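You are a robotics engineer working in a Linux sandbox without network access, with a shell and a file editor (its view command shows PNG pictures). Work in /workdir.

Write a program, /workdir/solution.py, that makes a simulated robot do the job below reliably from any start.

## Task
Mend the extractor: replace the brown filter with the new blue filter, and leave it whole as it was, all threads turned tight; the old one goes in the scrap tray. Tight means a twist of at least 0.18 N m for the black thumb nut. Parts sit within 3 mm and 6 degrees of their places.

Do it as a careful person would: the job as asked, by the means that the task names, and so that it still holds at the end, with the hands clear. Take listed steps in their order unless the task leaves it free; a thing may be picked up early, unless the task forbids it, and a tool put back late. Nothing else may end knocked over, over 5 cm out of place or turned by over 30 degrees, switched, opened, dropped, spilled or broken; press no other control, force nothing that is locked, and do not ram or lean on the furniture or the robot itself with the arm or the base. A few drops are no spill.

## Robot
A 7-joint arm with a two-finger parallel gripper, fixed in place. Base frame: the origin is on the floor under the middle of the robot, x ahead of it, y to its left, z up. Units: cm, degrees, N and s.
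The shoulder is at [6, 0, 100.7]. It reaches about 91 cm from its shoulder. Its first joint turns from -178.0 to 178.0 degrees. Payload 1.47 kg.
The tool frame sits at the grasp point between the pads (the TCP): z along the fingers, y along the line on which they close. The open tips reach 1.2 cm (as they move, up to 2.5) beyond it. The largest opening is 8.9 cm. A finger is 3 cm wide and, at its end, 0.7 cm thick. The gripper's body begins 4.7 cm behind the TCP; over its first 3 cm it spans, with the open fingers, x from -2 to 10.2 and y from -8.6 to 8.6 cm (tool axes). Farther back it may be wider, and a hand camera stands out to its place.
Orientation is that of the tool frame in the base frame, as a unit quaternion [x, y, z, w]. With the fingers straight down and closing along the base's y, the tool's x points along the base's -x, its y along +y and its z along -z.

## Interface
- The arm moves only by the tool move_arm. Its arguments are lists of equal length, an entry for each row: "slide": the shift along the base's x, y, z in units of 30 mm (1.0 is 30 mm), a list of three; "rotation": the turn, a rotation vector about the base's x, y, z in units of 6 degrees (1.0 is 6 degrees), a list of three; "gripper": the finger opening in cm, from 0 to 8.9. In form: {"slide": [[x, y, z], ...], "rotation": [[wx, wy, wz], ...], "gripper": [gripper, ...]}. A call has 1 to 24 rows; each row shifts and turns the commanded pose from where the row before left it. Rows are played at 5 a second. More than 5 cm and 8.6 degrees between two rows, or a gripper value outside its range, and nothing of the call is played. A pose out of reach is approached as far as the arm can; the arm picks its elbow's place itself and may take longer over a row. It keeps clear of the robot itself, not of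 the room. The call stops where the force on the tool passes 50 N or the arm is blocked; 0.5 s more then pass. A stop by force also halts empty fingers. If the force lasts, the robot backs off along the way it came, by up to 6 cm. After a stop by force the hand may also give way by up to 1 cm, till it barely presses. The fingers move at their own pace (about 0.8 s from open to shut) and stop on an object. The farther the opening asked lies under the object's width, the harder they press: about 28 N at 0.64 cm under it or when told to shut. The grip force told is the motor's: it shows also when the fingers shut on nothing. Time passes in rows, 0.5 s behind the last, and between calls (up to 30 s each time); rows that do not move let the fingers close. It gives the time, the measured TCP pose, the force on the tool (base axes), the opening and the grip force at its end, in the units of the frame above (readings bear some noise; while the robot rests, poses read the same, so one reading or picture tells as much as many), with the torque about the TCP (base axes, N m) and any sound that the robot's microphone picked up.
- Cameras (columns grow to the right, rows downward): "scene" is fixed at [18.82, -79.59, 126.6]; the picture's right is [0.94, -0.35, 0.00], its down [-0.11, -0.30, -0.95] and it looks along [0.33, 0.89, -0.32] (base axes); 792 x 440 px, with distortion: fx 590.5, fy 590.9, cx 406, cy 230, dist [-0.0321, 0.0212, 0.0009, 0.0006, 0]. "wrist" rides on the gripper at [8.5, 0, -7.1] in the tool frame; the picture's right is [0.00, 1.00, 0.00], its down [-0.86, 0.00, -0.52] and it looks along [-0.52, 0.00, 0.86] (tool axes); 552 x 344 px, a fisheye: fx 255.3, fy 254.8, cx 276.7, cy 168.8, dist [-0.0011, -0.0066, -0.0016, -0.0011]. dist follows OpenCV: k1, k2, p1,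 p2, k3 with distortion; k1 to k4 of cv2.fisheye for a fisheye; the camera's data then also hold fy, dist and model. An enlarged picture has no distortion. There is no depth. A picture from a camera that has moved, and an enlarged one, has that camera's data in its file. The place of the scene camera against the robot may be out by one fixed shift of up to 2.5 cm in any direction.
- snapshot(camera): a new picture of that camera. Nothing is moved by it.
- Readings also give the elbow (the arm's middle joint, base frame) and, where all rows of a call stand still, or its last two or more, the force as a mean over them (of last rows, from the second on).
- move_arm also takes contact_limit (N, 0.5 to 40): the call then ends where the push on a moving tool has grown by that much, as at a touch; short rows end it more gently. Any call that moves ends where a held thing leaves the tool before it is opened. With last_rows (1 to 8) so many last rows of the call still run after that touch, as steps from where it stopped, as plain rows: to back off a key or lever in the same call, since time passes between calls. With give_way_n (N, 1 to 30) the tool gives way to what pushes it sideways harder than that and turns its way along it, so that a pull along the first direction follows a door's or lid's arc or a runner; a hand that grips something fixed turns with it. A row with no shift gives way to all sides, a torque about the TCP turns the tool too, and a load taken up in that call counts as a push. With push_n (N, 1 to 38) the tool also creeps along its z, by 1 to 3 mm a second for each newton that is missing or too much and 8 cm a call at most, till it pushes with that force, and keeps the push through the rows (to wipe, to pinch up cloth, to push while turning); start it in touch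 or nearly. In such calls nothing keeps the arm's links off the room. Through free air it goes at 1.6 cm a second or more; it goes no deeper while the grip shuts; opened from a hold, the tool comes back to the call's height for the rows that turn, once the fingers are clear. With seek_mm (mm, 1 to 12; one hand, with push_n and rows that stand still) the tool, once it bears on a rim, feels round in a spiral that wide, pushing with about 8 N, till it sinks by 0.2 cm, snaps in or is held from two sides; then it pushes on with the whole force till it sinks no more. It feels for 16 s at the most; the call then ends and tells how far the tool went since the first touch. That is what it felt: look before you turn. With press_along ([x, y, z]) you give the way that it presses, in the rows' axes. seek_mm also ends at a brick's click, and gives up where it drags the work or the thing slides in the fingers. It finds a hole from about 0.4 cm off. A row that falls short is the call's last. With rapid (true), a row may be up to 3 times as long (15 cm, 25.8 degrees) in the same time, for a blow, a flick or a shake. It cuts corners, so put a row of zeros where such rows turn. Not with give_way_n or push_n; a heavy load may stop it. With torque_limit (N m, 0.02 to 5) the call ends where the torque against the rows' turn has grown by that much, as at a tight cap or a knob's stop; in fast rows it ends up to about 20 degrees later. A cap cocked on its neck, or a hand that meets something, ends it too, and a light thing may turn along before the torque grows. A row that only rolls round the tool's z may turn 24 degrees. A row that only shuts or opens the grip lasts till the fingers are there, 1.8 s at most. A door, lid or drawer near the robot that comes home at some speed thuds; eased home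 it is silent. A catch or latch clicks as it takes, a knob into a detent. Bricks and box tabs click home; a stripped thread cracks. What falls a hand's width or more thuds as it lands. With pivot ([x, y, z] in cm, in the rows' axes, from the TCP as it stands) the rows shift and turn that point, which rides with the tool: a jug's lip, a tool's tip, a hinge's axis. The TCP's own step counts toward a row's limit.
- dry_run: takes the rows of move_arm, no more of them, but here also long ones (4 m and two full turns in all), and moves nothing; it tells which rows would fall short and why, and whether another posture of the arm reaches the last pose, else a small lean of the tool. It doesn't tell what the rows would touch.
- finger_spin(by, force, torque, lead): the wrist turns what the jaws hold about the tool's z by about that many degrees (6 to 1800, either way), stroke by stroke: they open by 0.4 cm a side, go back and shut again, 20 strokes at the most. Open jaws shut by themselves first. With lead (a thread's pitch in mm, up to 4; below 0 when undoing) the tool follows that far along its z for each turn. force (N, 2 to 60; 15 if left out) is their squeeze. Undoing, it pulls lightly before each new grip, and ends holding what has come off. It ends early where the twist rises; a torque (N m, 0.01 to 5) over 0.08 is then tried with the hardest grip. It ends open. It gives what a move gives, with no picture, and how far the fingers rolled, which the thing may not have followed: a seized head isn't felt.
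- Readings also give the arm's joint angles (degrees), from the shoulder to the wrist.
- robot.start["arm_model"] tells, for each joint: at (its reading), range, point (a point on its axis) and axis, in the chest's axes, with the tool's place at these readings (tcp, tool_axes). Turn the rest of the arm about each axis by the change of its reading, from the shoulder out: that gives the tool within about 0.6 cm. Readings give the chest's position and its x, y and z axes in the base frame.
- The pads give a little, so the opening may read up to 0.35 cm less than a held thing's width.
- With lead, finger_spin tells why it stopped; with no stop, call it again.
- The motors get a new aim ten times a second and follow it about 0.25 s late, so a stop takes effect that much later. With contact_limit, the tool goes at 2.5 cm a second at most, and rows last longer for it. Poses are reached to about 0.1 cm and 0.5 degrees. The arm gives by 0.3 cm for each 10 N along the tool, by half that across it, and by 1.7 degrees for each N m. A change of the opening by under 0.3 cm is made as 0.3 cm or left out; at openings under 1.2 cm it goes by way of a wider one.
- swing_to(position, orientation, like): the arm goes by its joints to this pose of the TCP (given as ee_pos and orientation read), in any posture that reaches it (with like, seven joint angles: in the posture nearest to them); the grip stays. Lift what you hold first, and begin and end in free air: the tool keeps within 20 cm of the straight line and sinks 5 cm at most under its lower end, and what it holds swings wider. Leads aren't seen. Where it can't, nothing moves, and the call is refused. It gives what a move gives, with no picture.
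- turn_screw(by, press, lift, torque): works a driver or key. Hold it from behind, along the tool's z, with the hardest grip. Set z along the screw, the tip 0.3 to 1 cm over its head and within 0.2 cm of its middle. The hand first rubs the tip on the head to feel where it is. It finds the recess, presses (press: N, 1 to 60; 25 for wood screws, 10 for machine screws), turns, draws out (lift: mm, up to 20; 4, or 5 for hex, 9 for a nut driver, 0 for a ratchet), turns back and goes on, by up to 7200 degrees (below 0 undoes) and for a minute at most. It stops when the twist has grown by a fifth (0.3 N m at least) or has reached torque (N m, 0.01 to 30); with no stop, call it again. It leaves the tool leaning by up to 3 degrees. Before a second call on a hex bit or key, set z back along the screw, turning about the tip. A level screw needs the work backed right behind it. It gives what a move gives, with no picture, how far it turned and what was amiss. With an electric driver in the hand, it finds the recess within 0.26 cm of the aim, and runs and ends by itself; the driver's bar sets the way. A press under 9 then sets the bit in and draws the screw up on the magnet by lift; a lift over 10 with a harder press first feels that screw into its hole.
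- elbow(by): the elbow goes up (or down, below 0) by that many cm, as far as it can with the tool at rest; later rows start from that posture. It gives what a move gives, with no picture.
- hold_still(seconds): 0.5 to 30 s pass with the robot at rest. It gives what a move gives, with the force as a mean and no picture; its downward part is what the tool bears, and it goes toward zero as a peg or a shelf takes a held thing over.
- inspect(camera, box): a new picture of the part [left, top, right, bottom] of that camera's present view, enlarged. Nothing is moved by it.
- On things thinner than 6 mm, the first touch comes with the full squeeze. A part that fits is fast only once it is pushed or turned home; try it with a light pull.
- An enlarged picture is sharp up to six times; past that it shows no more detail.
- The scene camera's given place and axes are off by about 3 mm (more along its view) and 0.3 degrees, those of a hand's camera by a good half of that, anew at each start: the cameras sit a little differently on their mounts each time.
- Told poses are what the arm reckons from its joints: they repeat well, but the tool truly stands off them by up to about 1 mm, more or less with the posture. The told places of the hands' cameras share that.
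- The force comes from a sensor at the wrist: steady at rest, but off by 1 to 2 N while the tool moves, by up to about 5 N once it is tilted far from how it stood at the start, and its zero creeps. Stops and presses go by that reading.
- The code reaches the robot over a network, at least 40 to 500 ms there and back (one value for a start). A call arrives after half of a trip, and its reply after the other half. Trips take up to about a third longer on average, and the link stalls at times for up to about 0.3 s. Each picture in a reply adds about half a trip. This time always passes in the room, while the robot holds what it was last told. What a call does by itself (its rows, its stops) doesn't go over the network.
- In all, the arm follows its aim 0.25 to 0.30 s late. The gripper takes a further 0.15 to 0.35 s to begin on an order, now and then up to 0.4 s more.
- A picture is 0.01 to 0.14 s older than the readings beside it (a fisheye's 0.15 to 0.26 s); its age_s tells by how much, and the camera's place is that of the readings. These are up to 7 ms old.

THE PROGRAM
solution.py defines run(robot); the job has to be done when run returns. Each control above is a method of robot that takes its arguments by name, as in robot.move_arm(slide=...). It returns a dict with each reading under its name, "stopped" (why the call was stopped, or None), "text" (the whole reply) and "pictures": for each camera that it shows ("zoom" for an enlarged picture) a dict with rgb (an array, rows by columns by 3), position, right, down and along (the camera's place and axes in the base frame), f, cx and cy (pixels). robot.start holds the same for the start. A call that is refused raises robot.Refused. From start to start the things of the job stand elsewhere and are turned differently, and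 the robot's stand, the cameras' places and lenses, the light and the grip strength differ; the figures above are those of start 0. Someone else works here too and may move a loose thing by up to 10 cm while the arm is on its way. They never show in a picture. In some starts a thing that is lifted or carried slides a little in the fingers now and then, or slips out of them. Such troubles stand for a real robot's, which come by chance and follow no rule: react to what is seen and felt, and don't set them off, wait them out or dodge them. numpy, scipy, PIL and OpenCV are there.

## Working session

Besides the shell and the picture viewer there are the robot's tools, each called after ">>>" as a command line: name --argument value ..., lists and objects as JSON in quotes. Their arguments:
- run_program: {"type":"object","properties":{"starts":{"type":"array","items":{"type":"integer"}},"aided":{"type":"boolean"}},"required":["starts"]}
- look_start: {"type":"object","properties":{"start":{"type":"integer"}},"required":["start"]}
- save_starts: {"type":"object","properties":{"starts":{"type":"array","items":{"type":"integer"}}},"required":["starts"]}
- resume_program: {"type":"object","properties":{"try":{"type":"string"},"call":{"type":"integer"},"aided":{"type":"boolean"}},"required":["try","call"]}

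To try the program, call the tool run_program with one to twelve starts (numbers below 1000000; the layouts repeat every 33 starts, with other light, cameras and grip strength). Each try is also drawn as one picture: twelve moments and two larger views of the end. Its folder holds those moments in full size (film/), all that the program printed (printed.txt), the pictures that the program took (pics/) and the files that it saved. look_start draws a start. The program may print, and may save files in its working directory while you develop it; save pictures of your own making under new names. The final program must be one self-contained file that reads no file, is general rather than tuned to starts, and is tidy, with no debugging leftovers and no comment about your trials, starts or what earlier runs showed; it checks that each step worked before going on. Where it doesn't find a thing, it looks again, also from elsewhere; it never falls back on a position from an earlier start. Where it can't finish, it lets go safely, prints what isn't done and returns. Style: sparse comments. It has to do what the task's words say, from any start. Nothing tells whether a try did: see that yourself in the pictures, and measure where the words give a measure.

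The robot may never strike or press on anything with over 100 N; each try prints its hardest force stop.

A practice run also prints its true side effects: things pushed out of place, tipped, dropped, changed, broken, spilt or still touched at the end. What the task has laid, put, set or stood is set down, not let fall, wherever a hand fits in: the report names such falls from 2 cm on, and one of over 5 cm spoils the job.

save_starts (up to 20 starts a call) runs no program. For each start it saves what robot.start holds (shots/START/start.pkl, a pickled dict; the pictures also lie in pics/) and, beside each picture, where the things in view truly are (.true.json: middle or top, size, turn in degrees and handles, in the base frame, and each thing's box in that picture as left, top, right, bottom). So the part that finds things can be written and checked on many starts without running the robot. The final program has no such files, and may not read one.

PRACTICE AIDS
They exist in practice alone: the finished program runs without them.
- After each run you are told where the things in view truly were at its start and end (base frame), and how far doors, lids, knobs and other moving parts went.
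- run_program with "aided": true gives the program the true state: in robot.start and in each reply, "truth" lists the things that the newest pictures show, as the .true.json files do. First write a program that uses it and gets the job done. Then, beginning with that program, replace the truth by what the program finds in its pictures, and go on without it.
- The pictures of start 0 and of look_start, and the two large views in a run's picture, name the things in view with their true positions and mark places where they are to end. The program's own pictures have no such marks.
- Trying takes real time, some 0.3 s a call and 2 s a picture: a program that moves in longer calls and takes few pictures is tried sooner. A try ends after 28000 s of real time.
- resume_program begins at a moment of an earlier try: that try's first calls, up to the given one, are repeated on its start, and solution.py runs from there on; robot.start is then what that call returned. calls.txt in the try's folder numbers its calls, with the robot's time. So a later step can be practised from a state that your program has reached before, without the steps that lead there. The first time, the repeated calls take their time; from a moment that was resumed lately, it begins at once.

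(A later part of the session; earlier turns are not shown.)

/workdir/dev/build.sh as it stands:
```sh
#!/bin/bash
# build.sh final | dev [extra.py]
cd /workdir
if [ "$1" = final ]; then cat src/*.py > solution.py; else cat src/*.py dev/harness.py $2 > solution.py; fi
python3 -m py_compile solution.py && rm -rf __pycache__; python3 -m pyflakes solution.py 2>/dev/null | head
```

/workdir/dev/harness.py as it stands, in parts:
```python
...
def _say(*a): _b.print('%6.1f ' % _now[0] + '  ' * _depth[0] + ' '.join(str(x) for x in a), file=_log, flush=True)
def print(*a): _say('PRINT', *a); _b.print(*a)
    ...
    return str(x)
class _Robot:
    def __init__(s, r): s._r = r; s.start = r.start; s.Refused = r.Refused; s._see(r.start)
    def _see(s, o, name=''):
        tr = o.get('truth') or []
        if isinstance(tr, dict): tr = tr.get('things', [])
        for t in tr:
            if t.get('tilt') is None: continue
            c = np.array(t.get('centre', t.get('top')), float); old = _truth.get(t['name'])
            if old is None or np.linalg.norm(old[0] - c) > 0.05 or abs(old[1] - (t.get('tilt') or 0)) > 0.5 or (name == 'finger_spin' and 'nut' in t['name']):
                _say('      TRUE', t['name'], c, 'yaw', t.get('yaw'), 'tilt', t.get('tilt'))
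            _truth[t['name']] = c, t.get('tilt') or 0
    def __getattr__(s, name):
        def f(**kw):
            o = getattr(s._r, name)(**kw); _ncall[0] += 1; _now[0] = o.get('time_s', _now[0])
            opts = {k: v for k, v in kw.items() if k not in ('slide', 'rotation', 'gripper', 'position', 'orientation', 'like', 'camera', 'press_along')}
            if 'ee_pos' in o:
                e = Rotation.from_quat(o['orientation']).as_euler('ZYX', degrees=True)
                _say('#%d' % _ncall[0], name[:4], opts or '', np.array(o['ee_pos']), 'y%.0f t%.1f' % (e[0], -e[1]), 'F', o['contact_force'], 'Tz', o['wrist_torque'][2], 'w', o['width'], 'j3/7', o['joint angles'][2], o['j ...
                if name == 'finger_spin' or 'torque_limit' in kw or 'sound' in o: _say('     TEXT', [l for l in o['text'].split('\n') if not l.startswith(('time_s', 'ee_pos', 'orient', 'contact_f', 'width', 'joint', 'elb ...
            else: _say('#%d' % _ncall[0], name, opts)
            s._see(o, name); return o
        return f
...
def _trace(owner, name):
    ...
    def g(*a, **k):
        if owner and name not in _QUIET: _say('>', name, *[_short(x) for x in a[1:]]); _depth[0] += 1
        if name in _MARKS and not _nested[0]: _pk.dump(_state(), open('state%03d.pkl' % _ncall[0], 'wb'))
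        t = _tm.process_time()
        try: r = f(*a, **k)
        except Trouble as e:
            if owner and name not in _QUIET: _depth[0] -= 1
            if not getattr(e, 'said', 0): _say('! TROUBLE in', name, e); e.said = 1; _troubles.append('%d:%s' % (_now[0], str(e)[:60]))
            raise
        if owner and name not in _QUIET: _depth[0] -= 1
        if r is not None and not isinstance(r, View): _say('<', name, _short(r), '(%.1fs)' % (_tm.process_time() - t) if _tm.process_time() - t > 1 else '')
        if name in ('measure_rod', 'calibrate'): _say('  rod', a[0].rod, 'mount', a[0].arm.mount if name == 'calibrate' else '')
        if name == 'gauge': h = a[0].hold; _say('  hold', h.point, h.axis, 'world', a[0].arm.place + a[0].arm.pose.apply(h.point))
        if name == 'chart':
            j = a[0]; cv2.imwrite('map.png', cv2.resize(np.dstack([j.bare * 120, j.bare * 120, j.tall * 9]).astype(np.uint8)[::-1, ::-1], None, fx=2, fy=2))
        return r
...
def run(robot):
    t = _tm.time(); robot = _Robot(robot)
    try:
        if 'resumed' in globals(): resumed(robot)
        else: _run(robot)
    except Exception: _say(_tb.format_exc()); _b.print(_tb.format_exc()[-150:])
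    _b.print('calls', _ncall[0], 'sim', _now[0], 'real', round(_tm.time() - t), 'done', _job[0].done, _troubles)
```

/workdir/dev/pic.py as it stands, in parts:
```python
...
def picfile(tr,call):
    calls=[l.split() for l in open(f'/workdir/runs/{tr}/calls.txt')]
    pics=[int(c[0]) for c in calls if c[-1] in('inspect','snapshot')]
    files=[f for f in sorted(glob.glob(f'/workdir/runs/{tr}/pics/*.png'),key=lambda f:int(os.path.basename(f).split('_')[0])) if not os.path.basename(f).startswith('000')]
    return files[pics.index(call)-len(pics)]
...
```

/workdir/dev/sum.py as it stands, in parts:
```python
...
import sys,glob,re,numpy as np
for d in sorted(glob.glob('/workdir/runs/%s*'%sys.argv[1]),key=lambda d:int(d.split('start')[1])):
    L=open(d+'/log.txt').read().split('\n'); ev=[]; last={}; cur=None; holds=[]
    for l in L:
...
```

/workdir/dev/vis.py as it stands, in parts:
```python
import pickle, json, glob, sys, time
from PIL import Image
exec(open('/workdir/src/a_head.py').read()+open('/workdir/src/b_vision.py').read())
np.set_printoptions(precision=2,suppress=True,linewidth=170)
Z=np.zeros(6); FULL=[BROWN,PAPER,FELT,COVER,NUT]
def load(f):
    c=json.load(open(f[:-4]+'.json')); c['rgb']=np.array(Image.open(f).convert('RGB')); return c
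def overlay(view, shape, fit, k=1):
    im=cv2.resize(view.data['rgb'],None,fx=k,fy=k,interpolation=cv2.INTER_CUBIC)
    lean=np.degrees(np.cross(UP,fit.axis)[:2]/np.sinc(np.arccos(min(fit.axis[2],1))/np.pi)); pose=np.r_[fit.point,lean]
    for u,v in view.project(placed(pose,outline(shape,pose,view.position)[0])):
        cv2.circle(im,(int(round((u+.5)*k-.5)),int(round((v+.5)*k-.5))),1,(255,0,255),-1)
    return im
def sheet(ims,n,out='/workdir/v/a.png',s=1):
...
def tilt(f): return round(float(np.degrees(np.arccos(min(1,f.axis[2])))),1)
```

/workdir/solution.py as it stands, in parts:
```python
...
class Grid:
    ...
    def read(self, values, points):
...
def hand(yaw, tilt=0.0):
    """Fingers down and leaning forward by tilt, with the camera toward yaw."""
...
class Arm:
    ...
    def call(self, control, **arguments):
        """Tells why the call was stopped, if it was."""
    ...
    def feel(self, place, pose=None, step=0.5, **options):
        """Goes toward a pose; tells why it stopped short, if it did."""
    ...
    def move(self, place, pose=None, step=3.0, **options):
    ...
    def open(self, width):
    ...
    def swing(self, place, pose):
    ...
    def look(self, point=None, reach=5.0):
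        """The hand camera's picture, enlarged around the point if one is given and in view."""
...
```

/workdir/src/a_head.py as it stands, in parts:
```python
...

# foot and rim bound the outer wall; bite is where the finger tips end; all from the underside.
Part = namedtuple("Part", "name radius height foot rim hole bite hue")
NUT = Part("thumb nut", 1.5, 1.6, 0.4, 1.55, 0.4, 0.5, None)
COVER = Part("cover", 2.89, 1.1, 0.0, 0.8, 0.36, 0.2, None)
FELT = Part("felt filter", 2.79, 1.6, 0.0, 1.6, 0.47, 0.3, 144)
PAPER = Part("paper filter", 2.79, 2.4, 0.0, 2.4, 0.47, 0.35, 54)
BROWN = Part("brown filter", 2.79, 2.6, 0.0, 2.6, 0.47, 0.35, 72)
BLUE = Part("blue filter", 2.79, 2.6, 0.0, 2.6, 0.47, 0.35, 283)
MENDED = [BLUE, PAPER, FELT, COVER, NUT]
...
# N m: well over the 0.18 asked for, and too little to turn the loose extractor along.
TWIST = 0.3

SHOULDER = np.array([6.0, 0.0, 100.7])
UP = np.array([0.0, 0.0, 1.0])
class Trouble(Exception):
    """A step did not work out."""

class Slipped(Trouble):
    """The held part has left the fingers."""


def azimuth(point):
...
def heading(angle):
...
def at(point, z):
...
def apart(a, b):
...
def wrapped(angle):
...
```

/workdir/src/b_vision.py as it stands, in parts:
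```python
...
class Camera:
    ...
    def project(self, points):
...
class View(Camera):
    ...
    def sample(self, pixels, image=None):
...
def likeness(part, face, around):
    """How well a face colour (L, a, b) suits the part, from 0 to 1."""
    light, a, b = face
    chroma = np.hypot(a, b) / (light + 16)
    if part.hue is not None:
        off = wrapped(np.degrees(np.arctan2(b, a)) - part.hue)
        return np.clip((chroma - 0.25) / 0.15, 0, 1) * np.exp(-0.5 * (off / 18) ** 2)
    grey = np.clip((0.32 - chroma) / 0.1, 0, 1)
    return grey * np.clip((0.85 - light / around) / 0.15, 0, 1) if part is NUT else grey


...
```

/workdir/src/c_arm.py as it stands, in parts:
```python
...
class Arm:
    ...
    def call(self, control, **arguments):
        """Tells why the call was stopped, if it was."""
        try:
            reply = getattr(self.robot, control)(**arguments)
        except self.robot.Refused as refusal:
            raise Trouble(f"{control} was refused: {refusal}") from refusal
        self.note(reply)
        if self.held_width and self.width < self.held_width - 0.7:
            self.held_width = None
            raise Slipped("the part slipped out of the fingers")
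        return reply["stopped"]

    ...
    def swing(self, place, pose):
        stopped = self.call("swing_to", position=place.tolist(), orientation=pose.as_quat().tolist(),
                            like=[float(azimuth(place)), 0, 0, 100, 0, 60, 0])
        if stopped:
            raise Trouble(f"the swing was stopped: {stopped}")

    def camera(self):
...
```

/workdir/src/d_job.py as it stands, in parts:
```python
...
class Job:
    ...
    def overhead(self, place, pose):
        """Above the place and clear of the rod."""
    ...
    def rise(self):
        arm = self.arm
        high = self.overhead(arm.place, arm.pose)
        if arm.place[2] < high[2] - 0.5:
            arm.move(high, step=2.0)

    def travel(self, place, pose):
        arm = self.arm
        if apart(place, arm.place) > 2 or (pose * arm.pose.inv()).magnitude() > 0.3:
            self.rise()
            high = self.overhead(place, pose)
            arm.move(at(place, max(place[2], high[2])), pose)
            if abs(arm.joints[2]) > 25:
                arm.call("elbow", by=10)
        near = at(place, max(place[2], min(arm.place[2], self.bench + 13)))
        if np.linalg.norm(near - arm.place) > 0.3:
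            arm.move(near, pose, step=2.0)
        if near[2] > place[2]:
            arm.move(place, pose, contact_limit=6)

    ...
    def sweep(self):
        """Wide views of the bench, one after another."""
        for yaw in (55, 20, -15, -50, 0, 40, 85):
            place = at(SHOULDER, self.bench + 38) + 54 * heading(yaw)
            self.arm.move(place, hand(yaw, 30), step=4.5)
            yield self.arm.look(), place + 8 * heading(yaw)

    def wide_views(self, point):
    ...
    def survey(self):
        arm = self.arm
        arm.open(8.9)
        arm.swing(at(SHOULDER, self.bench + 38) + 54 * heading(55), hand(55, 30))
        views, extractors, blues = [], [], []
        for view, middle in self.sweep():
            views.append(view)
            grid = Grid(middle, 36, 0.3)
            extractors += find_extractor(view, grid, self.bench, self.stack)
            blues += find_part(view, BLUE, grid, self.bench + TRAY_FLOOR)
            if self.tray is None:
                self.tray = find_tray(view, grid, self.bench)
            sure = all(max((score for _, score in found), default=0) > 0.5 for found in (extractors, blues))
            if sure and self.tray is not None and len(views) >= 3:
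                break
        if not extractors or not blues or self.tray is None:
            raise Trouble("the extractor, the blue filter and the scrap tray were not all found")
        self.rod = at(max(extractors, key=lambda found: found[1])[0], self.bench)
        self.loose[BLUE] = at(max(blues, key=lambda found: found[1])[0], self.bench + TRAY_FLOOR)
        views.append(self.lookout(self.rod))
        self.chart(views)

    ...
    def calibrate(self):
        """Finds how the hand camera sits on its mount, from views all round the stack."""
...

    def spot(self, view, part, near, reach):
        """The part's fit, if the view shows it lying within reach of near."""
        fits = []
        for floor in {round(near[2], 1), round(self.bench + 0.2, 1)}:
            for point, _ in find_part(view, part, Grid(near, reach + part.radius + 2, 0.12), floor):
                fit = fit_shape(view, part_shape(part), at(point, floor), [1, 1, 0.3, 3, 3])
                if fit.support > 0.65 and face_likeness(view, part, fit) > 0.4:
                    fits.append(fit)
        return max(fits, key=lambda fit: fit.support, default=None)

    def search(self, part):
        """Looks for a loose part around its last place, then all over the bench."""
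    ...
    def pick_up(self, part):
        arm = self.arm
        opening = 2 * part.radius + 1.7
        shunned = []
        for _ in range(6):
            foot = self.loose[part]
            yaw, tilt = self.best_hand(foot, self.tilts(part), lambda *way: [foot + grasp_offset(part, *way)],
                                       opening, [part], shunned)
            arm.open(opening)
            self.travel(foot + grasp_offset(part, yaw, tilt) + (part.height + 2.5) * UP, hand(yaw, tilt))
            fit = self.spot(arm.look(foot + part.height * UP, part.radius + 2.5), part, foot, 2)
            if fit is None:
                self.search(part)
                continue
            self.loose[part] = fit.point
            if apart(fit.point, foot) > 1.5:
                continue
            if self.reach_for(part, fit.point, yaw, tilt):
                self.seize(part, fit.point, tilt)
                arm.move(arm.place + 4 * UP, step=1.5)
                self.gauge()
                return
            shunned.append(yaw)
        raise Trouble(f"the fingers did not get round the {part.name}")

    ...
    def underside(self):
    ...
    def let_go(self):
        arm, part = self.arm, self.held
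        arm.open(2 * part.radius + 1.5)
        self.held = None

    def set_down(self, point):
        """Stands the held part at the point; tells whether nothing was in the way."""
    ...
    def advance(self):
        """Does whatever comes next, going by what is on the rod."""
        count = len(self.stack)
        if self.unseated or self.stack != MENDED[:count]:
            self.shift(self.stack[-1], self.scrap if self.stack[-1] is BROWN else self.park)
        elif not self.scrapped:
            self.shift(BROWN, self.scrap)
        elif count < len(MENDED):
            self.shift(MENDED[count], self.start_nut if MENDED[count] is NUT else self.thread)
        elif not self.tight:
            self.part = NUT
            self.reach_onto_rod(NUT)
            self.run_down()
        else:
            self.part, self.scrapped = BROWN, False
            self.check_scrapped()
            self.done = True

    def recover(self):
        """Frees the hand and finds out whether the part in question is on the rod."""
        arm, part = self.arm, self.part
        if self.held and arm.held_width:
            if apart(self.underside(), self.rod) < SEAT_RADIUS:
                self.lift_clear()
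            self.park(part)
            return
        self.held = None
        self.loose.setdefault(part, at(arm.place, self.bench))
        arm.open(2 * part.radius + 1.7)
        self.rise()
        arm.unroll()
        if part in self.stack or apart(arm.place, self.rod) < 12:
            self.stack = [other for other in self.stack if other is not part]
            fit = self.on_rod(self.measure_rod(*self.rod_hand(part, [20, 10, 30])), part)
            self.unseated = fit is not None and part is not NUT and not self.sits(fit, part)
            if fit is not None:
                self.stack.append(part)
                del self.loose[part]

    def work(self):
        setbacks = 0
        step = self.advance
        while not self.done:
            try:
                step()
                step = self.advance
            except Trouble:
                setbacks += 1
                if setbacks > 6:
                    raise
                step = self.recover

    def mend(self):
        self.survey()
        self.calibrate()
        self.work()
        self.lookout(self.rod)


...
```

```bash
cd /workdir && cp -r src src_v1 && python3 - <<'E'
import re
p='src/d_job.py'; s=open(p).read()
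def rep(a,b,n=1):
    global s
    assert s.count(a)==n,(a,s.count(a))
    s=s.replace(a,b)
rep('''    def travel(self, place, pose):
        arm = self.arm
        if apart(place, arm.place) > 2 or (pose * arm.pose.inv()).magnitude() > 0.3:
            self.rise()
            high = self.overhead(place, pose)
            arm.move(at(place, max(place[2], high[2])), pose)
            if abs(arm.joints[2]) > 25:
                arm.call("elbow", by=10)
''','''    def straighten(self):
        """Joints 1 and 3 drift against each other near the shoulder; a swing high up resets them."""
        arm = self.arm
        yaw = azimuth(arm.place)
        place, pose = at(SHOULDER, self.bench + 33) + 54 * heading(yaw), hand(yaw, self.tilt)
        arm.feel(place, pose, step=3.0)
        arm.swing(place, pose)

    def travel(self, place, pose):
        arm = self.arm
        if apart(place, arm.place) > 2 or (pose * arm.pose.inv()).magnitude() > 0.3:
            high = at(place, max(place[2], self.overhead(place, pose)[2]))
            self.rise()
            if abs(arm.joints[2]) > 35:
                self.straighten()
            stopped = arm.feel(high, pose, step=3.0)
            if not stopped and abs(arm.joints[2]) > 60:
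                self.straighten()
            if stopped or np.linalg.norm(high - arm.place) > 1:
                arm.move(high, pose)
''')
rep('''        if arm.place[2] < high[2] - 0.5:
            arm.move(high, step=2.0)
''','''        if arm.place[2] < high[2] - 0.5:
            arm.move(high, step=2.0)
''')
rep('''        for yaw in (55, 20, -15, -50, 0, 40, 85):
            place = at(SHOULDER, self.bench + 38) + 54 * heading(yaw)
            self.arm.move(place, hand(yaw, 30), step=4.5)
            yield self.arm.look(), place + 8 * heading(yaw)
''','''        for reach, yaws in ((54, (55, 20, -15, -50, 0, 40, 85)), (60, (65, 30, -5, -35)), (46, (-25, 10, 45, 75))):
            for yaw in yaws:
                place = at(SHOULDER, self.bench + 38) + reach * heading(yaw)
                self.arm.move(place, hand(yaw, 30), step=4.5)
                yield self.arm.look(), place + 8 * heading(yaw)
''')
rep('''        arm = self.arm
        arm.open(8.9)
        arm.swing(at(SHOULDER, self.bench + 38) + 54 * heading(55), hand(55, 30))
        views, extractors, blues = [], [], []
''','''        views, extractors, blues = [], [], []
''')
rep('''            if sure and self.tray is not None and len(views) >= 3:''','''            if extractors and blues and self.tray is not None and len(views) >= (3 if sure else 7):''')
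rep('''    def spot(self, view, part, near, reach):''','''    def spot(self, view, part, near, reach, least=0.65):''')
rep('''if fit.support > 0.65 and face_likeness''','''if fit.support > least and face_likeness''')
rep('''            fit = self.spot(arm.look(foot + part.height * UP, part.radius + 2.5), part, foot, 2)
''','''            view = arm.look(foot + part.height * UP, part.radius + 2.5)
            fit = self.spot(view, part, foot, 2, 0.45 if part is NUT else 0.6)
''')
rep('''        count = len(self.stack)
        if self.unseated or''','''        count = len(self.stack)
        if self.part is None:
            self.survey()
            self.calibrate()
            self.part = NUT
        elif self.unseated or''')
rep('''        arm, part = self.arm, self.part
        if self.held and arm.held_width:''','''        arm, part = self.arm, self.part
        if part is None:
            return
        if self.held and arm.held_width:''')
rep('''        self.held = None
        self.loose.setdefault(part, at(arm.place, self.bench))
''','''        if self.held or part not in self.loose:
            self.loose[part] = at(arm.place, self.bench)
        self.held = None
''')
rep('''        self.survey()
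        self.calibrate()
        self.work()
''','''        self.arm.open(8.9)
        self.arm.swing(at(SHOULDER, self.bench + 38) + 54 * heading(55), hand(55, 30))
        self.work()
''')
rep('setbacks > 6','setbacks > SETBACKS')
open(p,'w').write(s)
p='src/a_head.py'; s=open(p).read()
rep('TWIST = 0.3\n','TWIST = 0.3\nSETBACKS = 12\n')
open(p,'w').write(s)
p='dev/harness.py'; s=open(p).read()
rep('''            o = getattr(s._r, name)(**kw); _ncall''','''            o = _inject(s._r, name, kw) or getattr(s._r, name)(**kw); _ncall''')
rep('''class _Robot:''','''import os as _os
_start = int((_os.getcwd().split('start')[-1] + '/').split('/')[0]) if 'start' in _os.getcwd() else -1
_rng = np.random.default_rng(max(_start, 0)); _drops = [0]
def _inject(r, name, kw):
    j = _job[0]
    if not 1000 <= _start < 2000 or name != 'move_arm' or not j or not j.held or not j.arm.held_width or 'push_n' in kw: return None
    n = len(kw['slide']); far = 3 * np.linalg.norm(np.sum(kw['slide'], 0))
    if far < 0.5 or j.underside()[2] < j.bench + 2 or _drops[0] >= 5 or _rng.random() > globals().get('DROP', 0.1) * (0.5 + far / 25): return None
    k = int(_rng.integers(0, n)); _drops[0] += 1
    sl, ro = kw['slide'][:k + 3], kw['rotation'][:k + 3]; g = [0.0 if i < k else min(j.arm.width + 1.0, 8.9) for i in range(len(sl))]
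    r.move_arm(slide=sl, rotation=ro, gripper=g)
    r.hold_still(seconds=1.0)
    o = dict(r.move_arm(slide=[[0, 0, 0]] * 3, rotation=[[0, 0, 0]] * 3, gripper=[0.0] * 3)); o['stopped'] = 'the held thing left the tool'
    _say('INJECT', j.held.name, 'at', np.array(o['ee_pos']), 'rod dist %.1f' % apart(o['ee_pos'], j.rod))
    return o
class _Robot:''')
rep("""'j3/7', o['joint angles'][2], o['joint angles'][6],""","""'j3/7', o['joint angles'][2], o['joint angles'][6],""")
rep("""_b.print('calls', _ncall[0], 'sim', _now[0], 'real', round(_tm.time() - t), 'done', _job[0].done, _troubles)""","""_b.print(_start, 'calls', _ncall[0], 'sim', _now[0], 'done', _job[0].done, 'troubles', len(_troubles), _troubles[-1:])""")
rep("""_b.print(_tb.format_exc()[-150:])""","""_b.print(_tb.format_exc()[-80:])""")
open(p,'w').write(s)
E
dev/build.sh dev; grep -c . solution.py
```

```text
1049
```

>>> run_program --starts '[9,1001,1002,1003]' --aided true

```text
start 9: the program ran to its end; ended at 851 s after 266 calls; force stops 0; side effects: none; picture: runs/016_start9/film.png
truly, at the start (base frame, cm): white fume extractor middle [42.9, 29.7, 81.3], turned -121.0 degrees; blue filter middle [53.4, 55.8, 75.7], turned -111.0 degrees; pleated paper filter middle [42.9, 29.7, 83.4], turned -121.0 degrees; green felt filter middle [42.9, 29.7, 85.4], turned -121.0 degrees; grey filter cover middle [42.9, 29.7, 86.7], turned -121.0 degrees; black thumb nut middle [42.9, 29.7, 88.1], turned -121.0 degrees; brown filter middle [42.9, 29.7, 80.9], turned -121.0 degrees; scrap tray top [50.2, 0.9, 74.4], turned -61.0 degrees; scrap tray middle [50.2, 0.9, 75.2], turned -61.0 degrees
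truly, at the end (base frame, cm): white fume extractor middle [42.9, 29.7, 81.3], turned -121.0 degrees; blue filter middle [43.0, 29.8, 80.9], turned -166.0 degrees; pleated paper filter middle [43.0, 29.8, 83.4], turned -121.0 degrees; green felt filter middle [43.0, 29.7, 85.4], turned -121.0 degrees; grey filter cover middle [42.9, 29.8, 86.7], turned -40.0 degrees; black thumb nut middle [42.9, 29.7, 88.1], turned -162.0 degrees; brown filter middle [50.2, 1.0, 75.7], turned -148.0 degrees; scrap tray top [50.2, 0.9, 74.4], turned -61.0 degrees; scrap tray middle [50.2, 0.9, 75.2], turned -61.0 degrees
9 calls 266 sim 850.7 done True troubles 0 []

start 1001: the program ran to its end; ended at 1390 s after 717 calls; force stops 0; side effects: ex clogged was dropped, not set down; picture: runs/016_start1001/film.png
truly, at the start (base frame, cm): white fume extractor middle [66.1, 30.8, 81.3], turned -131.0 degrees; blue filter middle [62.3, 56.3, 75.7], turned -87.0 degrees; pleated paper filter middle [66.1, 30.8, 83.4], turned -131.0 degrees; green felt filter middle [66.1, 30.8, 85.4], turned -131.0 degrees; grey filter cover middle [66.1, 30.8, 86.7], turned -131.0 degrees; black thumb nut middle [66.1, 30.8, 88.1], turned -131.0 degrees; brown filter middle [66.1, 30.8, 80.9], turned -131.0 degrees; scrap tray top [64.1, 7.2, 74.4], turned -98.0 degrees
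truly, at the end (base frame, cm): white fume extractor middle [66.1, 30.8, 81.3], turned -130.0 degrees; blue filter middle [66.0, 30.9, 80.9], turned -105.0 degrees; pleated paper filter middle [66.0, 30.9, 83.4], turned -98.0 degrees; green felt filter middle [66.0, 30.9, 85.4], turned -119.0 degrees; grey filter cover middle [66.0, 30.9, 86.7], turned -130.0 degrees; black thumb nut middle [66.1, 30.8, 88.1], turned -171.0 degrees; scrap tray top [64.1, 7.2, 74.4], turned -98.0 degrees
 {part.name} was not found")
<run_path>.Trouble: the brown filter was not found

1001 calls 707 sim 1389.1 done False troubles 13 ['1389:the brown filter was not found']

start 1002: the program ran to its end; ended at 891 s after 317 calls; force stops 0; side effects: none; picture: runs/016_start1002/film.png
truly, at the start (base frame, cm): white fume extractor middle [53.3, 19.3, 81.3], turned -84.0 degrees; blue filter middle [49.5, 45.5, 75.7], turned -60.0 degrees; pleated paper filter middle [53.3, 19.3, 83.4], turned -84.0 degrees; green felt filter middle [53.3, 19.3, 85.4], turned -84.0 degrees; grey filter cover middle [53.3, 19.3, 86.7], turned -84.0 degrees; black thumb nut middle [53.3, 19.3, 88.1], turned -84.0 degrees; brown filter middle [53.3, 19.3, 80.9], turned -84.0 degrees; scrap tray top [49.5, 2.5, 74.4], turned -104.0 degrees; spares tray middle [49.5, 45.5, 74.6], turned -60.0 degrees
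truly, at the end (base frame, cm): white fume extractor middle [53.3, 19.3, 81.3], turned -84.0 degrees; blue filter middle [53.3, 19.4, 80.9], turned -111.0 degrees; pleated paper filter middle [53.3, 19.3, 83.4], turned -83.0 degrees; green felt filter middle [53.3, 19.3, 85.4], turned -81.0 degrees; grey filter cover middle [53.3, 19.3, 86.7], turned -83.0 degrees; black thumb nut middle [53.3, 19.3, 88.1], turned -120.0 degrees; brown filter middle [49.5, 2.6, 75.7], turned -121.0 degrees; scrap tray top [49.5, 2.5, 74.4], turned -104.0 degrees; scrap tray middle [49.5, 2.5, 75.2], turned -104.0 degrees; extractor leaflet middle [79.1, 11.1, 87.3], turned -79.0 degrees; spares tray middle [49.5, 45.5, 74.6], turned -60.0 degrees
1002 calls 307 sim 890.8 done True troubles 4 ['487:the part slipped out of the fingers']

start 1003: the program ran to its end; ended at 892 s after 334 calls; force stops 0; side effects: none; picture: runs/016_start1003/film.png
truly, at the start (base frame, cm): white fume extractor middle [49.3, 25.4, 81.3], turned -72.0 degrees; blue filter middle [53.3, 57.5, 75.7], turned -79.0 degrees; pleated paper filter middle [49.3, 25.4, 83.4], turned -72.0 degrees; green felt filter middle [49.3, 25.4, 85.4], turned -72.0 degrees; grey filter cover middle [49.3, 25.4, 86.7], turned -72.0 degrees; black thumb nut middle [49.3, 25.4, 88.1], turned -72.0 degrees; brown filter middle [49.3, 25.4, 80.9], turned -72.0 degrees; scrap tray top [52.0, 1.3, 74.4], turned -116.0 degrees; scrap tray middle [52.0, 1.3, 75.2], turned -116.0 degrees
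truly, at the end (base frame, cm): white fume extractor middle [49.3, 25.4, 81.3], turned -72.0 degrees; blue filter middle [49.3, 25.4, 80.9], turned -114.0 degrees; pleated paper filter middle [49.4, 25.4, 83.4], turned -71.0 degrees; green felt filter middle [49.3, 25.4, 85.4], turned -119.0 degrees; grey filter cover middle [49.3, 25.4, 86.7], turned -72.0 degrees; black thumb nut middle [49.3, 25.4, 88.1], turned -111.0 degrees; brown filter middle [51.9, 1.3, 75.7], turned -61.0 degrees; scrap tray top [52.0, 1.3, 74.4], turned -116.0 degrees; scrap tray middle [52.0, 1.3, 75.2], turned -116.0 degrees
1003 calls 323 sim 892.1 done True troubles 3 ['561:the part slipped out of the fingers']
```

```bash
cd /workdir && cat > dev/drops.py <<'E'
# drops.py PREFIX : injected drops with where the part truly landed, and the troubles after each
import sys,glob,re
for d in sorted(glob.glob('/workdir/runs/%s*'%sys.argv[1]),key=lambda d:int(d.split('start')[1])):
    L=open(d+'/log.txt').read().split('\n'); print('==',d.split('/')[-1], 'swings',sum(' swin ' in l for l in L)); last=None
    for i,l in enumerate(L):
        if 'INJECT' in l:
            name=l.split('INJECT ')[1].split(' at')[0]; key=name.split()[0]
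            t=next((re.sub(' +',' ',x.split('TRUE')[1]) for x in L[i:] if 'TRUE' in x and key in x.split('TRUE')[1].split('[')[0]),'unseen')
            print(' ',l.split()[0],name,l.split('rod dist')[1],'->',t[t.find('['):])
        elif 'TROUBLE' in l and 'INJECT' not in ' '.join(L[i-8:i]):
            m=l.split('TROUBLE in ')[1][:100]
            if m!=last: print('     ',l.split()[0],m)
            last=m
E
python3 dev/drops.py 016; grep -n 'INJECT brown' -A3 runs/016_start1001/log.txt | cut -c1-200; grep -n -i 'thud\|sound' runs/016_start100?/log.txt | head -5 | cut -c1-250; grep ' swin ' -B2 runs/016_start9/log.txt | cut -c1-150
```

```text
== 016_start9 swings 4
== 016_start1001 swings 4
  237.3 thumb nut  0.1 -> [66.1 30.8 88.7] yaw -129.0 tilt 0
  362.9 felt filter  25.4 -> [47.9 12.8 74.8] yaw -139.0 tilt 0
  428.3 brown filter  11.1 -> [ 54.2 -40.1 76.8] yaw -89.0 tilt 90
  477.0 brown filter  23.5 -> n
  508.6 brown filter  26.2 -> n
      951.6 check_scrapped the brown filter is not in the scrap tray
      1008.4 search the brown filter was not found
== 016_start1002 swings 8
  307.1 felt filter  34.0 -> [ 59.9 -14. 74.8] yaw -118.0 tilt 0
  366.5 brown filter  0.1 -> [53.3 19.3 80.9] yaw -83.0 tilt 0
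  371.3 brown filter  0.1 -> [53.3 19.3 80.9] yaw -83.0 tilt 0
  400.3 brown filter  0.0 -> [53.3 19.4 80.9] yaw -82.0 tilt 0
  481.4 blue filter  7.3 -> [41.5 32.4 75.3] yaw -91.0 tilt 0
== 016_start1003 swings 7
  368.2 brown filter  17.3 -> [40.2 10.8 76.4] yaw -117.0 tilt 0
      443.1 straighten swing_to was refused: it found no way there; nothing moved
  486.8 blue filter  0.0 -> [49.4 25.3 80.9] yaw -115.0 tilt 0
  530.2 paper filter  0.0 -> [49.3 25.4 83.4] yaw -71.0 tilt 0
  554.5 felt filter  17.1 -> [50. 46.6 74.8] yaw -58.0 tilt 0
  670.5 cover  0.1 -> [49.3 25.4 86.7] yaw -72.0 tilt 0
359: 428.3       INJECT brown filter at [60.03 21.66 95.5 ] rod dist 11.1
360- 433.4       #115 move  [60.03 21.66 95.5 ] y20 t36.1 F [0.2, -0.2, 0.1] Tz -0.07 w 0.0 j3/7 3.5 6.9 STOP the held thing left the tool
361- 433.4             TRUE green felt filter [46.9 12.5 74.8] yaw -130.0 tilt 0
362- 433.4             TRUE brown filter [ 54.2 -40.1  76.8] yaw -89.0 tilt 90
--
462: 477.0       INJECT brown filter at [64.19  7.47 81.45] rod dist 23.5
463- 482.0       #143 move {'contact_limit': 6} [64.19  7.47 81.45] y7 t36.0 F [-0.1, -0.1, 0.0] Tz -0.1 w 0.0 j3/7 -6.1 19.3 STOP the held thing left the tool
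464- 482.0             TRUE pleated paper filter [64.   7.3 75.6] yaw -149.0 tilt 0
465- 482.0     ! TROUBLE in set_down the part slipped out of the fingers
--
513: 508.6       INJECT brown filter at [56.72  6.45 96.05] rod dist 26.2
514- 513.7       #161 move  [56.72  6.45 96.05] y7 t36.2 F [-0.3, 0.1, -0.1] Tz -0.12 w 0.0 j3/7 33.1 -15.6 STOP the held thing left the tool
515- 513.7             TRUE pleated paper filter [53.6  6.2 75.2] yaw -147.0 tilt 0
516- 513.7     ! TROUBLE in set_down the part slipped out of the fingers
   0.0       TRUE brown filter [42.9 29.7 80.9] yaw -121.0 tilt 0
   0.0       TRUE scrap tray [50.2  0.9 75.2] yaw -61.0 tilt 0
   3.8 #1 swin  [ 36.97  44.24 111.94] y55 t29.8 F [0.4, -1.7, -0.5] Tz 0.1 w 8.89 j3/7 -1.6 0.6 
--
 383.8         > straighten
 386.2           #106 move  [ 48.05  33.86 106.94] y39 t-0.1 F [0.2, -0.1, -0.1] Tz 0.01 w 7.38 j3/7 49.8 9.3 
 388.2           #107 swin  [ 48.08  33.93 107.05] y39 t-0.1 F [0.0, 0.1, 0.0] Tz 0.01 w 7.38 j3/7 -0.6 -0.2 
--
 488.8     > straighten
 491.0       #157 move  [ 48.1   33.9  107.04] y39 t35.9 F [0.8, -1.4, -1.3] Tz 0.15 w 7.31 j3/7 -64.3 33.6 
 494.1       #158 swin  [ 48.07  33.82 107.01] y39 t35.9 F [0.6, -1.2, -1.3] Tz 0.14 w 7.31 j3/7 25.0 -7.8 
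--
 612.8           #224 move  [ 54.81  23.16 106.93] y26 t10.2 F [0.5, -0.1, -1.1] Tz 0.01 w 5.67 j3/7 39.7 2.2 
 612.8                 TRUE grey filter cover [ 54.8  23.2 104.8] yaw -54.0 tilt 1
 614.6           #225 swin  [ 54.79  23.12 107.07] y25 t10.1 F [0.4, -0.2, -0.8] Tz 0.01 w 5.67 j3/7 2.4 0.1 
```

View /workdir/runs/016_start1001/film.png

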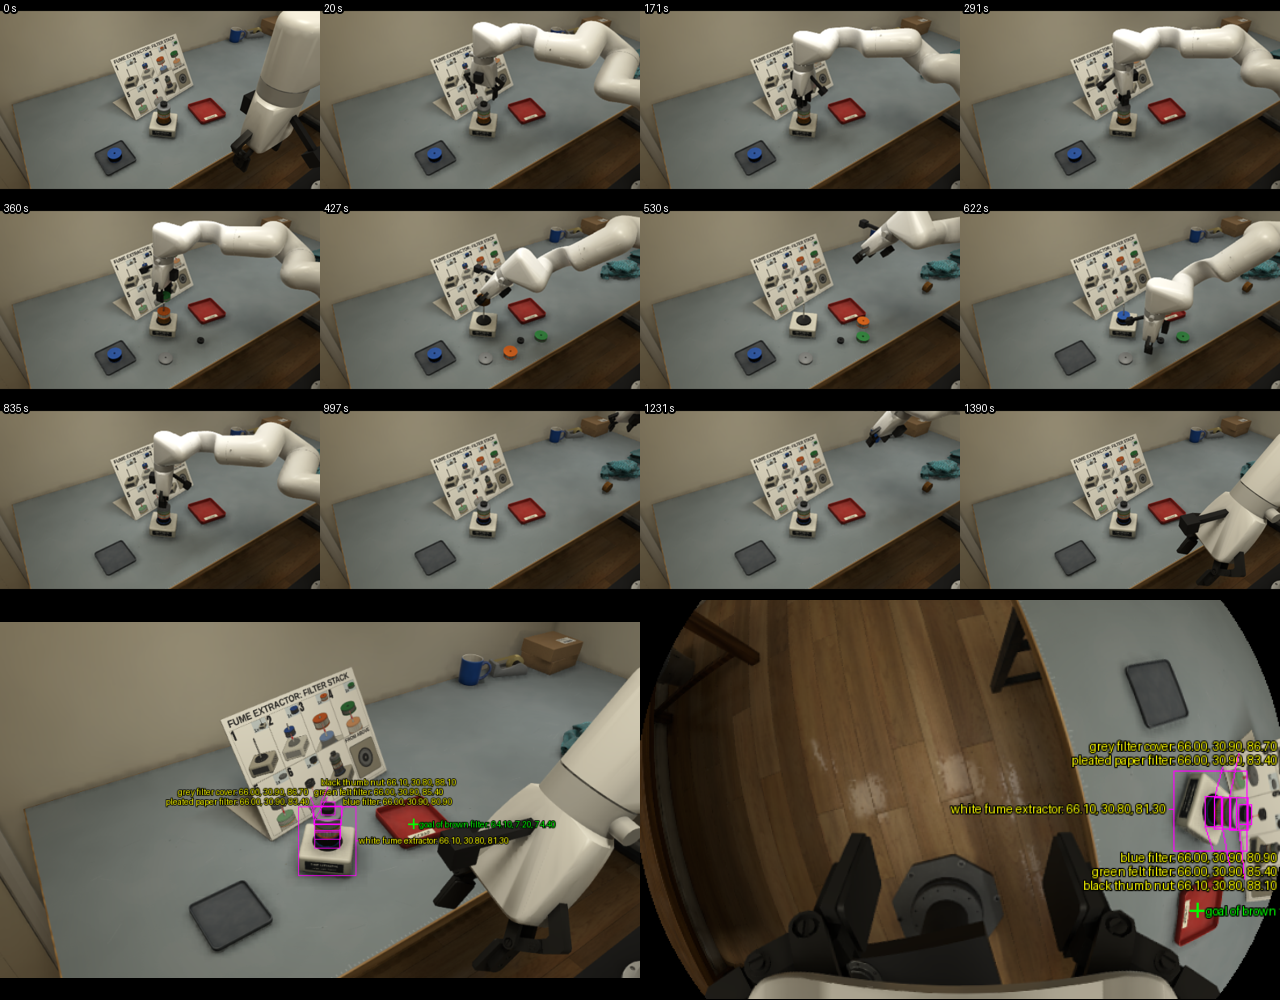

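```bash
cd /workdir && grep -n 'swing_to was refused' -B8 -A8 runs/016_start1003/log.txt | cut -c1-170 | sed 's/  */ /g'; for t in 016_start9 016_start1001 016_start1002 016_start1003; do echo $t; grep ' swin ' -B1 runs/$t/log.txt | grep -o 'j3/7 [-0-9.]*' | awk '{printf "%s ", $2}'; echo; done; grep 'INJECT brown' -A22 runs/016_start1003/log.txt | cut -c1-170 | sed 's/  */ /g'
```

```text
451- 438.1 > over_rod blue filter
452- 438.1 < best_hand [10.36 36] 
453- 438.1 > measure_rod 10.36 36
454- 440.5 #149 move [53.37 57.57 93.97] y51 t35.9 F [0.4, -0.6, -0.2] Tz 0.07 w 5.58 j3/7 45.7 31.6 
455- 440.5 TRUE blue filter [53.4 57.5 92.2] yaw -79.0 tilt 0
456- 440.5 > straighten
457- 443.1 #150 move [ 40.35 41.75 107.02] y51 t35.7 F [0.4, -0.6, -0.2] Tz 0.06 w 5.58 j3/7 121.3 26.1 
458- 443.1 TRUE blue filter [ 40.3 41.7 105.2] yaw -79.0 tilt 0
459: 443.1 ! TROUBLE in straighten swing_to was refused: it found no way there; nothing moved
460- 443.1 > recover
461- 443.1 > park blue filter
462- 443.1 < free_spot [35.5 20.5 74.01] 
463- 443.1 > set_down [35.5 20.5 74.01]
464- 443.1 < best_hand [-35.20 36] 
465- 443.1 > straighten
466- 444.3 #151 move [ 40.3 41.68 107.01] y51 t36.3 F [0.4, -0.5, -0.1] Tz 0.06 w 5.58 j3/7 121.9 26.8 
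467- 447.9 #152 swin [ 40.31 41.73 106.96] y51 t36.1 F [0.4, -0.6, -0.4] Tz 0.07 w 5.58 j3/7 23.4 -8.4 
016_start9
-1.6 49.8 -0.6 -64.3 25.0 2.4 
016_start1001
1.3 47.7 26.1 23.7 28.0 
016_start1002
1.6 2.4 -25.1 -39.4 29.3 27.4 27.5 26.4 26.5 29.1 27.9 27.7 -1.2 
016_start1003
-2.3 19.7 28.7 121.9 23.4 19.5 26.0 26.0 5.0 
 368.2 INJECT brown filter at [40.35 10.7 98.04] rod dist 17.3
 375.3 #109 move [40.35 10.7 98.04] y-38 t36.0 F [-0.3, -0.1, 0.4] Tz 0.02 w 0.0 j3/7 45.0 64.8 STOP the held thing left the tool
 375.3 TRUE brown filter [40.2 10.8 76.4] yaw -117.0 tilt 0
 375.3 ! TROUBLE in lookout the part slipped out of the fingers
 375.3 > recover
 377.3 #110 move [40.35 10.7 98.04] y-38 t36.0 F [-0.4, -0.3, 0.6] Tz 0.04 w 7.28 j3/7 45.0 64.8 
 378.9 #111 move [40.38 10.66 97.97] y31 t14.4 F [-0.4, -0.3, 0.3] Tz 0.05 w 7.28 j3/7 32.4 13.2 
 378.9 > shift brown filter scrap
 378.9 > find_scrap_tray
 378.9 > lookout [52.08 1.35]
 381.0 #112 move [ 47.98 1.27 107.06] y2 t30.2 F [-0.2, -0.4, 0.5] Tz 0.03 w 7.28 j3/7 1.2 -0.7 
 381.0 #113 snapshot {}
 381.0 < find_tray [52.08 1.35] 
 381.0 > pick_up brown filter
 381.0 < best_hand [-52.70 36] 
 383.4 #114 move [40.3 10.68 94.07] y-52 t36.3 F [-0.2, -0.3, 0.2] Tz 0.03 w 7.28 j3/7 58.5 81.1 
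 385.0 #115 move [40.32 10.68 86.93] y-53 t35.8 F [0.0, -0.2, 0.4] Tz 0.01 w 7.28 j3/7 71.8 89.5 
 387.8 #116 move {'contact_limit': 6} [40.37 10.73 82.18] y-53 t35.7 F [-0.3, -0.1, 0.5] Tz 0.03 w 7.28 j3/7 86.5 95.1 
 387.8 #117 inspect {'box': [193, 147, 361, 315]}
 387.8 < find_part [[[40.11 10.94] 0.57]] 
 387.8 < fit_shape Fit([40.27 10.89 75.09] lean 0.4 sup 1.00) 
 387.8 < face_likeness 0.97 
 387.8 < find_part [[[40.11 10.94] 0.68]] 
```

```bash
cd /workdir && cat > /tmp/t.py <<'E'
exec(open('/workdir/dev/vis.py').read()); sys.path.insert(0,'/workdir/dev'); from pic import picfile
import re
for d in sorted(glob.glob('/workdir/runs/01[45]*')):
    tr=d.split('/')[-1]; L=open(d+'/log.txt').read()
    try:
        mount=np.array(re.search(r'mount \[(.*?)\]',L).group(1).split(),float); out=[]
        for key,part in (('> pick_up paper',PAPER),('> check_scrapped',BROWN)):
            S=L[L.index(key):]
            m=re.search(r'#(\d+) inspect(?:.*\n)+?.*< spot Fit\(\[(.*?)\]',S)
            call=int(m.group(1)); p=np.array(m.group(2).split(),float)
            v=View(load(picfile(tr,call)),mount)
            a=np.linspace(0,6.28,32); ring=np.stack([np.cos(a),np.sin(a),0*a],-1)
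            face=np.median(v.sample(v.project(p+part.height*UP+1.8*ring[None]))[0],0)
            white=np.percentile(v.lab[...,0],90)
            out.append('%s L%.0f C%.0f h%.0f c%.2f (L90 %.0f)'%(part.name[:5],face[0],np.hypot(*face[1:]),np.degrees(np.arctan2(face[2],face[1])),np.hypot(*face[1:])/(face[0]+16),white))
        print(tr[4:],*out,sep='   ')
    except Exception as e: print(tr,'-')
E
python3 /tmp/t.py
```

```text
start1   paper L41 C53 h52 c0.93 (L90 49)   brown L40 C36 h69 c0.64 (L90 51)
start14   paper L30 C45 h52 c0.97 (L90 43)   brown L34 C32 h69 c0.65 (L90 44)
014_start2 -
start20   paper L52 C61 h51 c0.89 (L90 61)   brown L47 C40 h66 c0.63 (L90 56)
start29   paper L45 C53 h52 c0.87 (L90 52)   brown L43 C39 h67 c0.65 (L90 53)
start3   paper L29 C43 h52 c0.96 (L90 56)   brown L50 C41 h66 c0.62 (L90 62)
start31   paper L48 C60 h52 c0.94 (L90 53)   brown L46 C42 h67 c0.68 (L90 58)
start8   paper L47 C62 h51 c0.99 (L90 67)   brown L56 C48 h66 c0.67 (L90 72)
start10   paper L42 C52 h53 c0.90 (L90 62)   brown L47 C39 h70 c0.62 (L90 58)
start11   paper L36 C53 h52 c1.01 (L90 51)   brown L43 C39 h67 c0.66 (L90 54)
start12   paper L28 C42 h53 c0.96 (L90 44)   brown L37 C33 h69 c0.63 (L90 45)
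start13   paper L34 C47 h52 c0.94 (L90 54)   brown L50 C42 h70 c0.64 (L90 63)
start15   paper L32 C49 h51 c1.02 (L90 56)   brown L50 C45 h68 c0.69 (L90 62)
start35   paper L40 C52 h55 c0.93 (L90 59)   brown L47 C36 h72 c0.57 (L90 60)
start36   paper L29 C43 h53 c0.95 (L90 53)   brown L48 C40 h68 c0.63 (L90 60)
start4   paper L39 C53 h52 c0.97 (L90 45)   brown L42 C38 h66 c0.66 (L90 53)
start5   paper L25 C40 h52 c0.97 (L90 49)   brown L39 C36 h68 c0.65 (L90 51)
start6   paper L46 C59 h53 c0.94 (L90 52)   brown L54 C47 h68 c0.66 (L90 69)
start7   paper L33 C46 h55 c0.92 (L90 48)   brown L44 C35 h73 c0.59 (L90 56)
start9   paper L35 C41 h52 c0.79 (L90 51)   brown L40 C32 h71 c0.58 (L90 52)
```

```bash
cd /workdir && python3 - <<'E'
def rep(a,b,n=1):
    global s
    assert s.count(a)==n,(a,s.count(a))
    s=s.replace(a,b)
p='src/d_job.py'; s=open(p).read()
rep('''        place, pose = at(SHOULDER, self.bench + 33) + 54 * heading(yaw), hand(yaw, self.tilt)
        arm.feel(place, pose, step=3.0)
        arm.swing(place, pose)
''','''        arm.feel(self.perch(yaw), hand(yaw, 30), step=3.0)
        arm.swing(self.perch(yaw), hand(yaw, 30))
''')
rep('''    def straighten(self):''','''    def perch(self, yaw, reach=54):
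        return at(SHOULDER, self.bench + 38) + reach * heading(yaw)

    def straighten(self):''')
rep('''            if abs(arm.joints[2]) > 35:
                self.straighten()
            stopped = arm.feel(high, pose, step=3.0)
            if not stopped and abs(arm.joints[2]) > 60:
                self.straighten()
            if stopped or np.linalg.norm(high - arm.place) > 1:
                arm.move(high, pose)
''','''            if arm.feel(high, pose, step=3.0):
                raise Trouble("the hand was stopped on its way")
            if abs(arm.joints[2]) > 60 or np.linalg.norm(high - arm.place) > 1:
                self.straighten()
                arm.move(high, pose)
            elif abs(arm.joints[2]) > 25:
                arm.call("elbow", by=10)
''')
rep('''                place = at(SHOULDER, self.bench + 38) + reach * heading(yaw)
                self.arm.move(place, hand(yaw, 30), step=4.5)
                yield self.arm.look(), place + 8 * heading(yaw)
''','''                self.arm.move(self.perch(yaw, reach), hand(yaw, 30), step=4.5)
                yield self.arm.look(), self.perch(yaw, reach + 8)
''')
rep('''self.arm.swing(at(SHOULDER, self.bench + 38) + 54 * heading(55), hand(55, 30))''','''self.arm.swing(self.perch(55), hand(55, 30))''')
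open(p,'w').write(s)
p='src/c_arm.py'; s=open(p).read()
rep('''        stopped = self.call("swing_to", position=place.tolist(), orientation=pose.as_quat().tolist(),
                            like=[float(azimuth(place)), 0, 0, 100, 0, 60, 0])
        if stopped:
            raise Trouble(f"the swing was stopped: {stopped}")
''','''        """Goes by the joints into the plain posture; a refused way may be found on another try."""
        for rise in (0, 1, 2, 3):
            try:
                self.robot.dry_run
                stopped = self.call("swing_to", position=(place + rise * UP).tolist(), like=[float(azimuth(place)), 0, 0, 100, 0, 60, 0],
                                    orientation=pose.as_quat().tolist())
            except Refusal:
                continue
            if not stopped:
                return
        raise Trouble("the arm could not swing into its plain posture")
'''.replace("                self.robot.dry_run\n",""))
rep('''raise Trouble(f"{control} was refused: {refusal}") from refusal''','''raise Refusal(f"{control} was refused: {refusal}") from refusal''')
rep('raise Slipped(','raise Trouble(')
open(p,'w').write(s)
p='src/a_head.py'; s=open(p).read()
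rep('''class Slipped(Trouble):
    """The held part has left the fingers."""''','''class Refusal(Trouble):
    """The robot did not take a call."""''')
rep('0.3, 144)','0.3, (144, 18))'); rep('0.35, 54)','0.35, (53, 10))'); rep('0.35, 72)','0.35, (70, 10))'); rep('0.35, 283)','0.35, (283, 18))')
rep('''all from the underside.
''','''all from the underside.
# hue is the middle and the spread of the colour's angle in Lab.
''')
open(p,'w').write(s)
p='src/b_vision.py'; s=open(p).read()
rep('''        off = wrapped(np.degrees(np.arctan2(b, a)) - part.hue)
        return np.clip((chroma - 0.25) / 0.15, 0, 1) * np.exp(-0.5 * (off / 18) ** 2)''','''        off = wrapped(np.degrees(np.arctan2(b, a)) - part.hue[0]) / part.hue[1]
        return np.clip((chroma - 0.25) / 0.15, 0, 1) * np.exp(-0.5 * off ** 2)''')
open(p,'w').write(s)
E
dev/build.sh dev; grep -h 'STOP' runs/01[56]*/log.txt | sed 's/.*STOP //; s/row [0-9]*//; s/[0-9.]\+/N/g' | sort | uniq -c | sort -rn | cut -c1-200; grep -h 'out of reach' -B1 runs/015_start9/log.txt | head -3 | cut -c1-200
```

```text
    156 : contact
     30 the twist at the wrist rose to the torque asked for
     17 it has come off its thread and is still held
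     15 the held thing left the tool
     10 : it sank and bears again, or is held from two sides
      1 : the held thing left the tool
 513.6     #173 move  [42.79 44.56 89.68] y50 t0.2 F [-0.1, 0.2, -0.5] Tz 0.01 w 7.38 j3/7 -89.1 36.8 
 513.6   ! TROUBLE in pick_up the hand did not get to [42.6 45.  87. ]: out of reach
--
```

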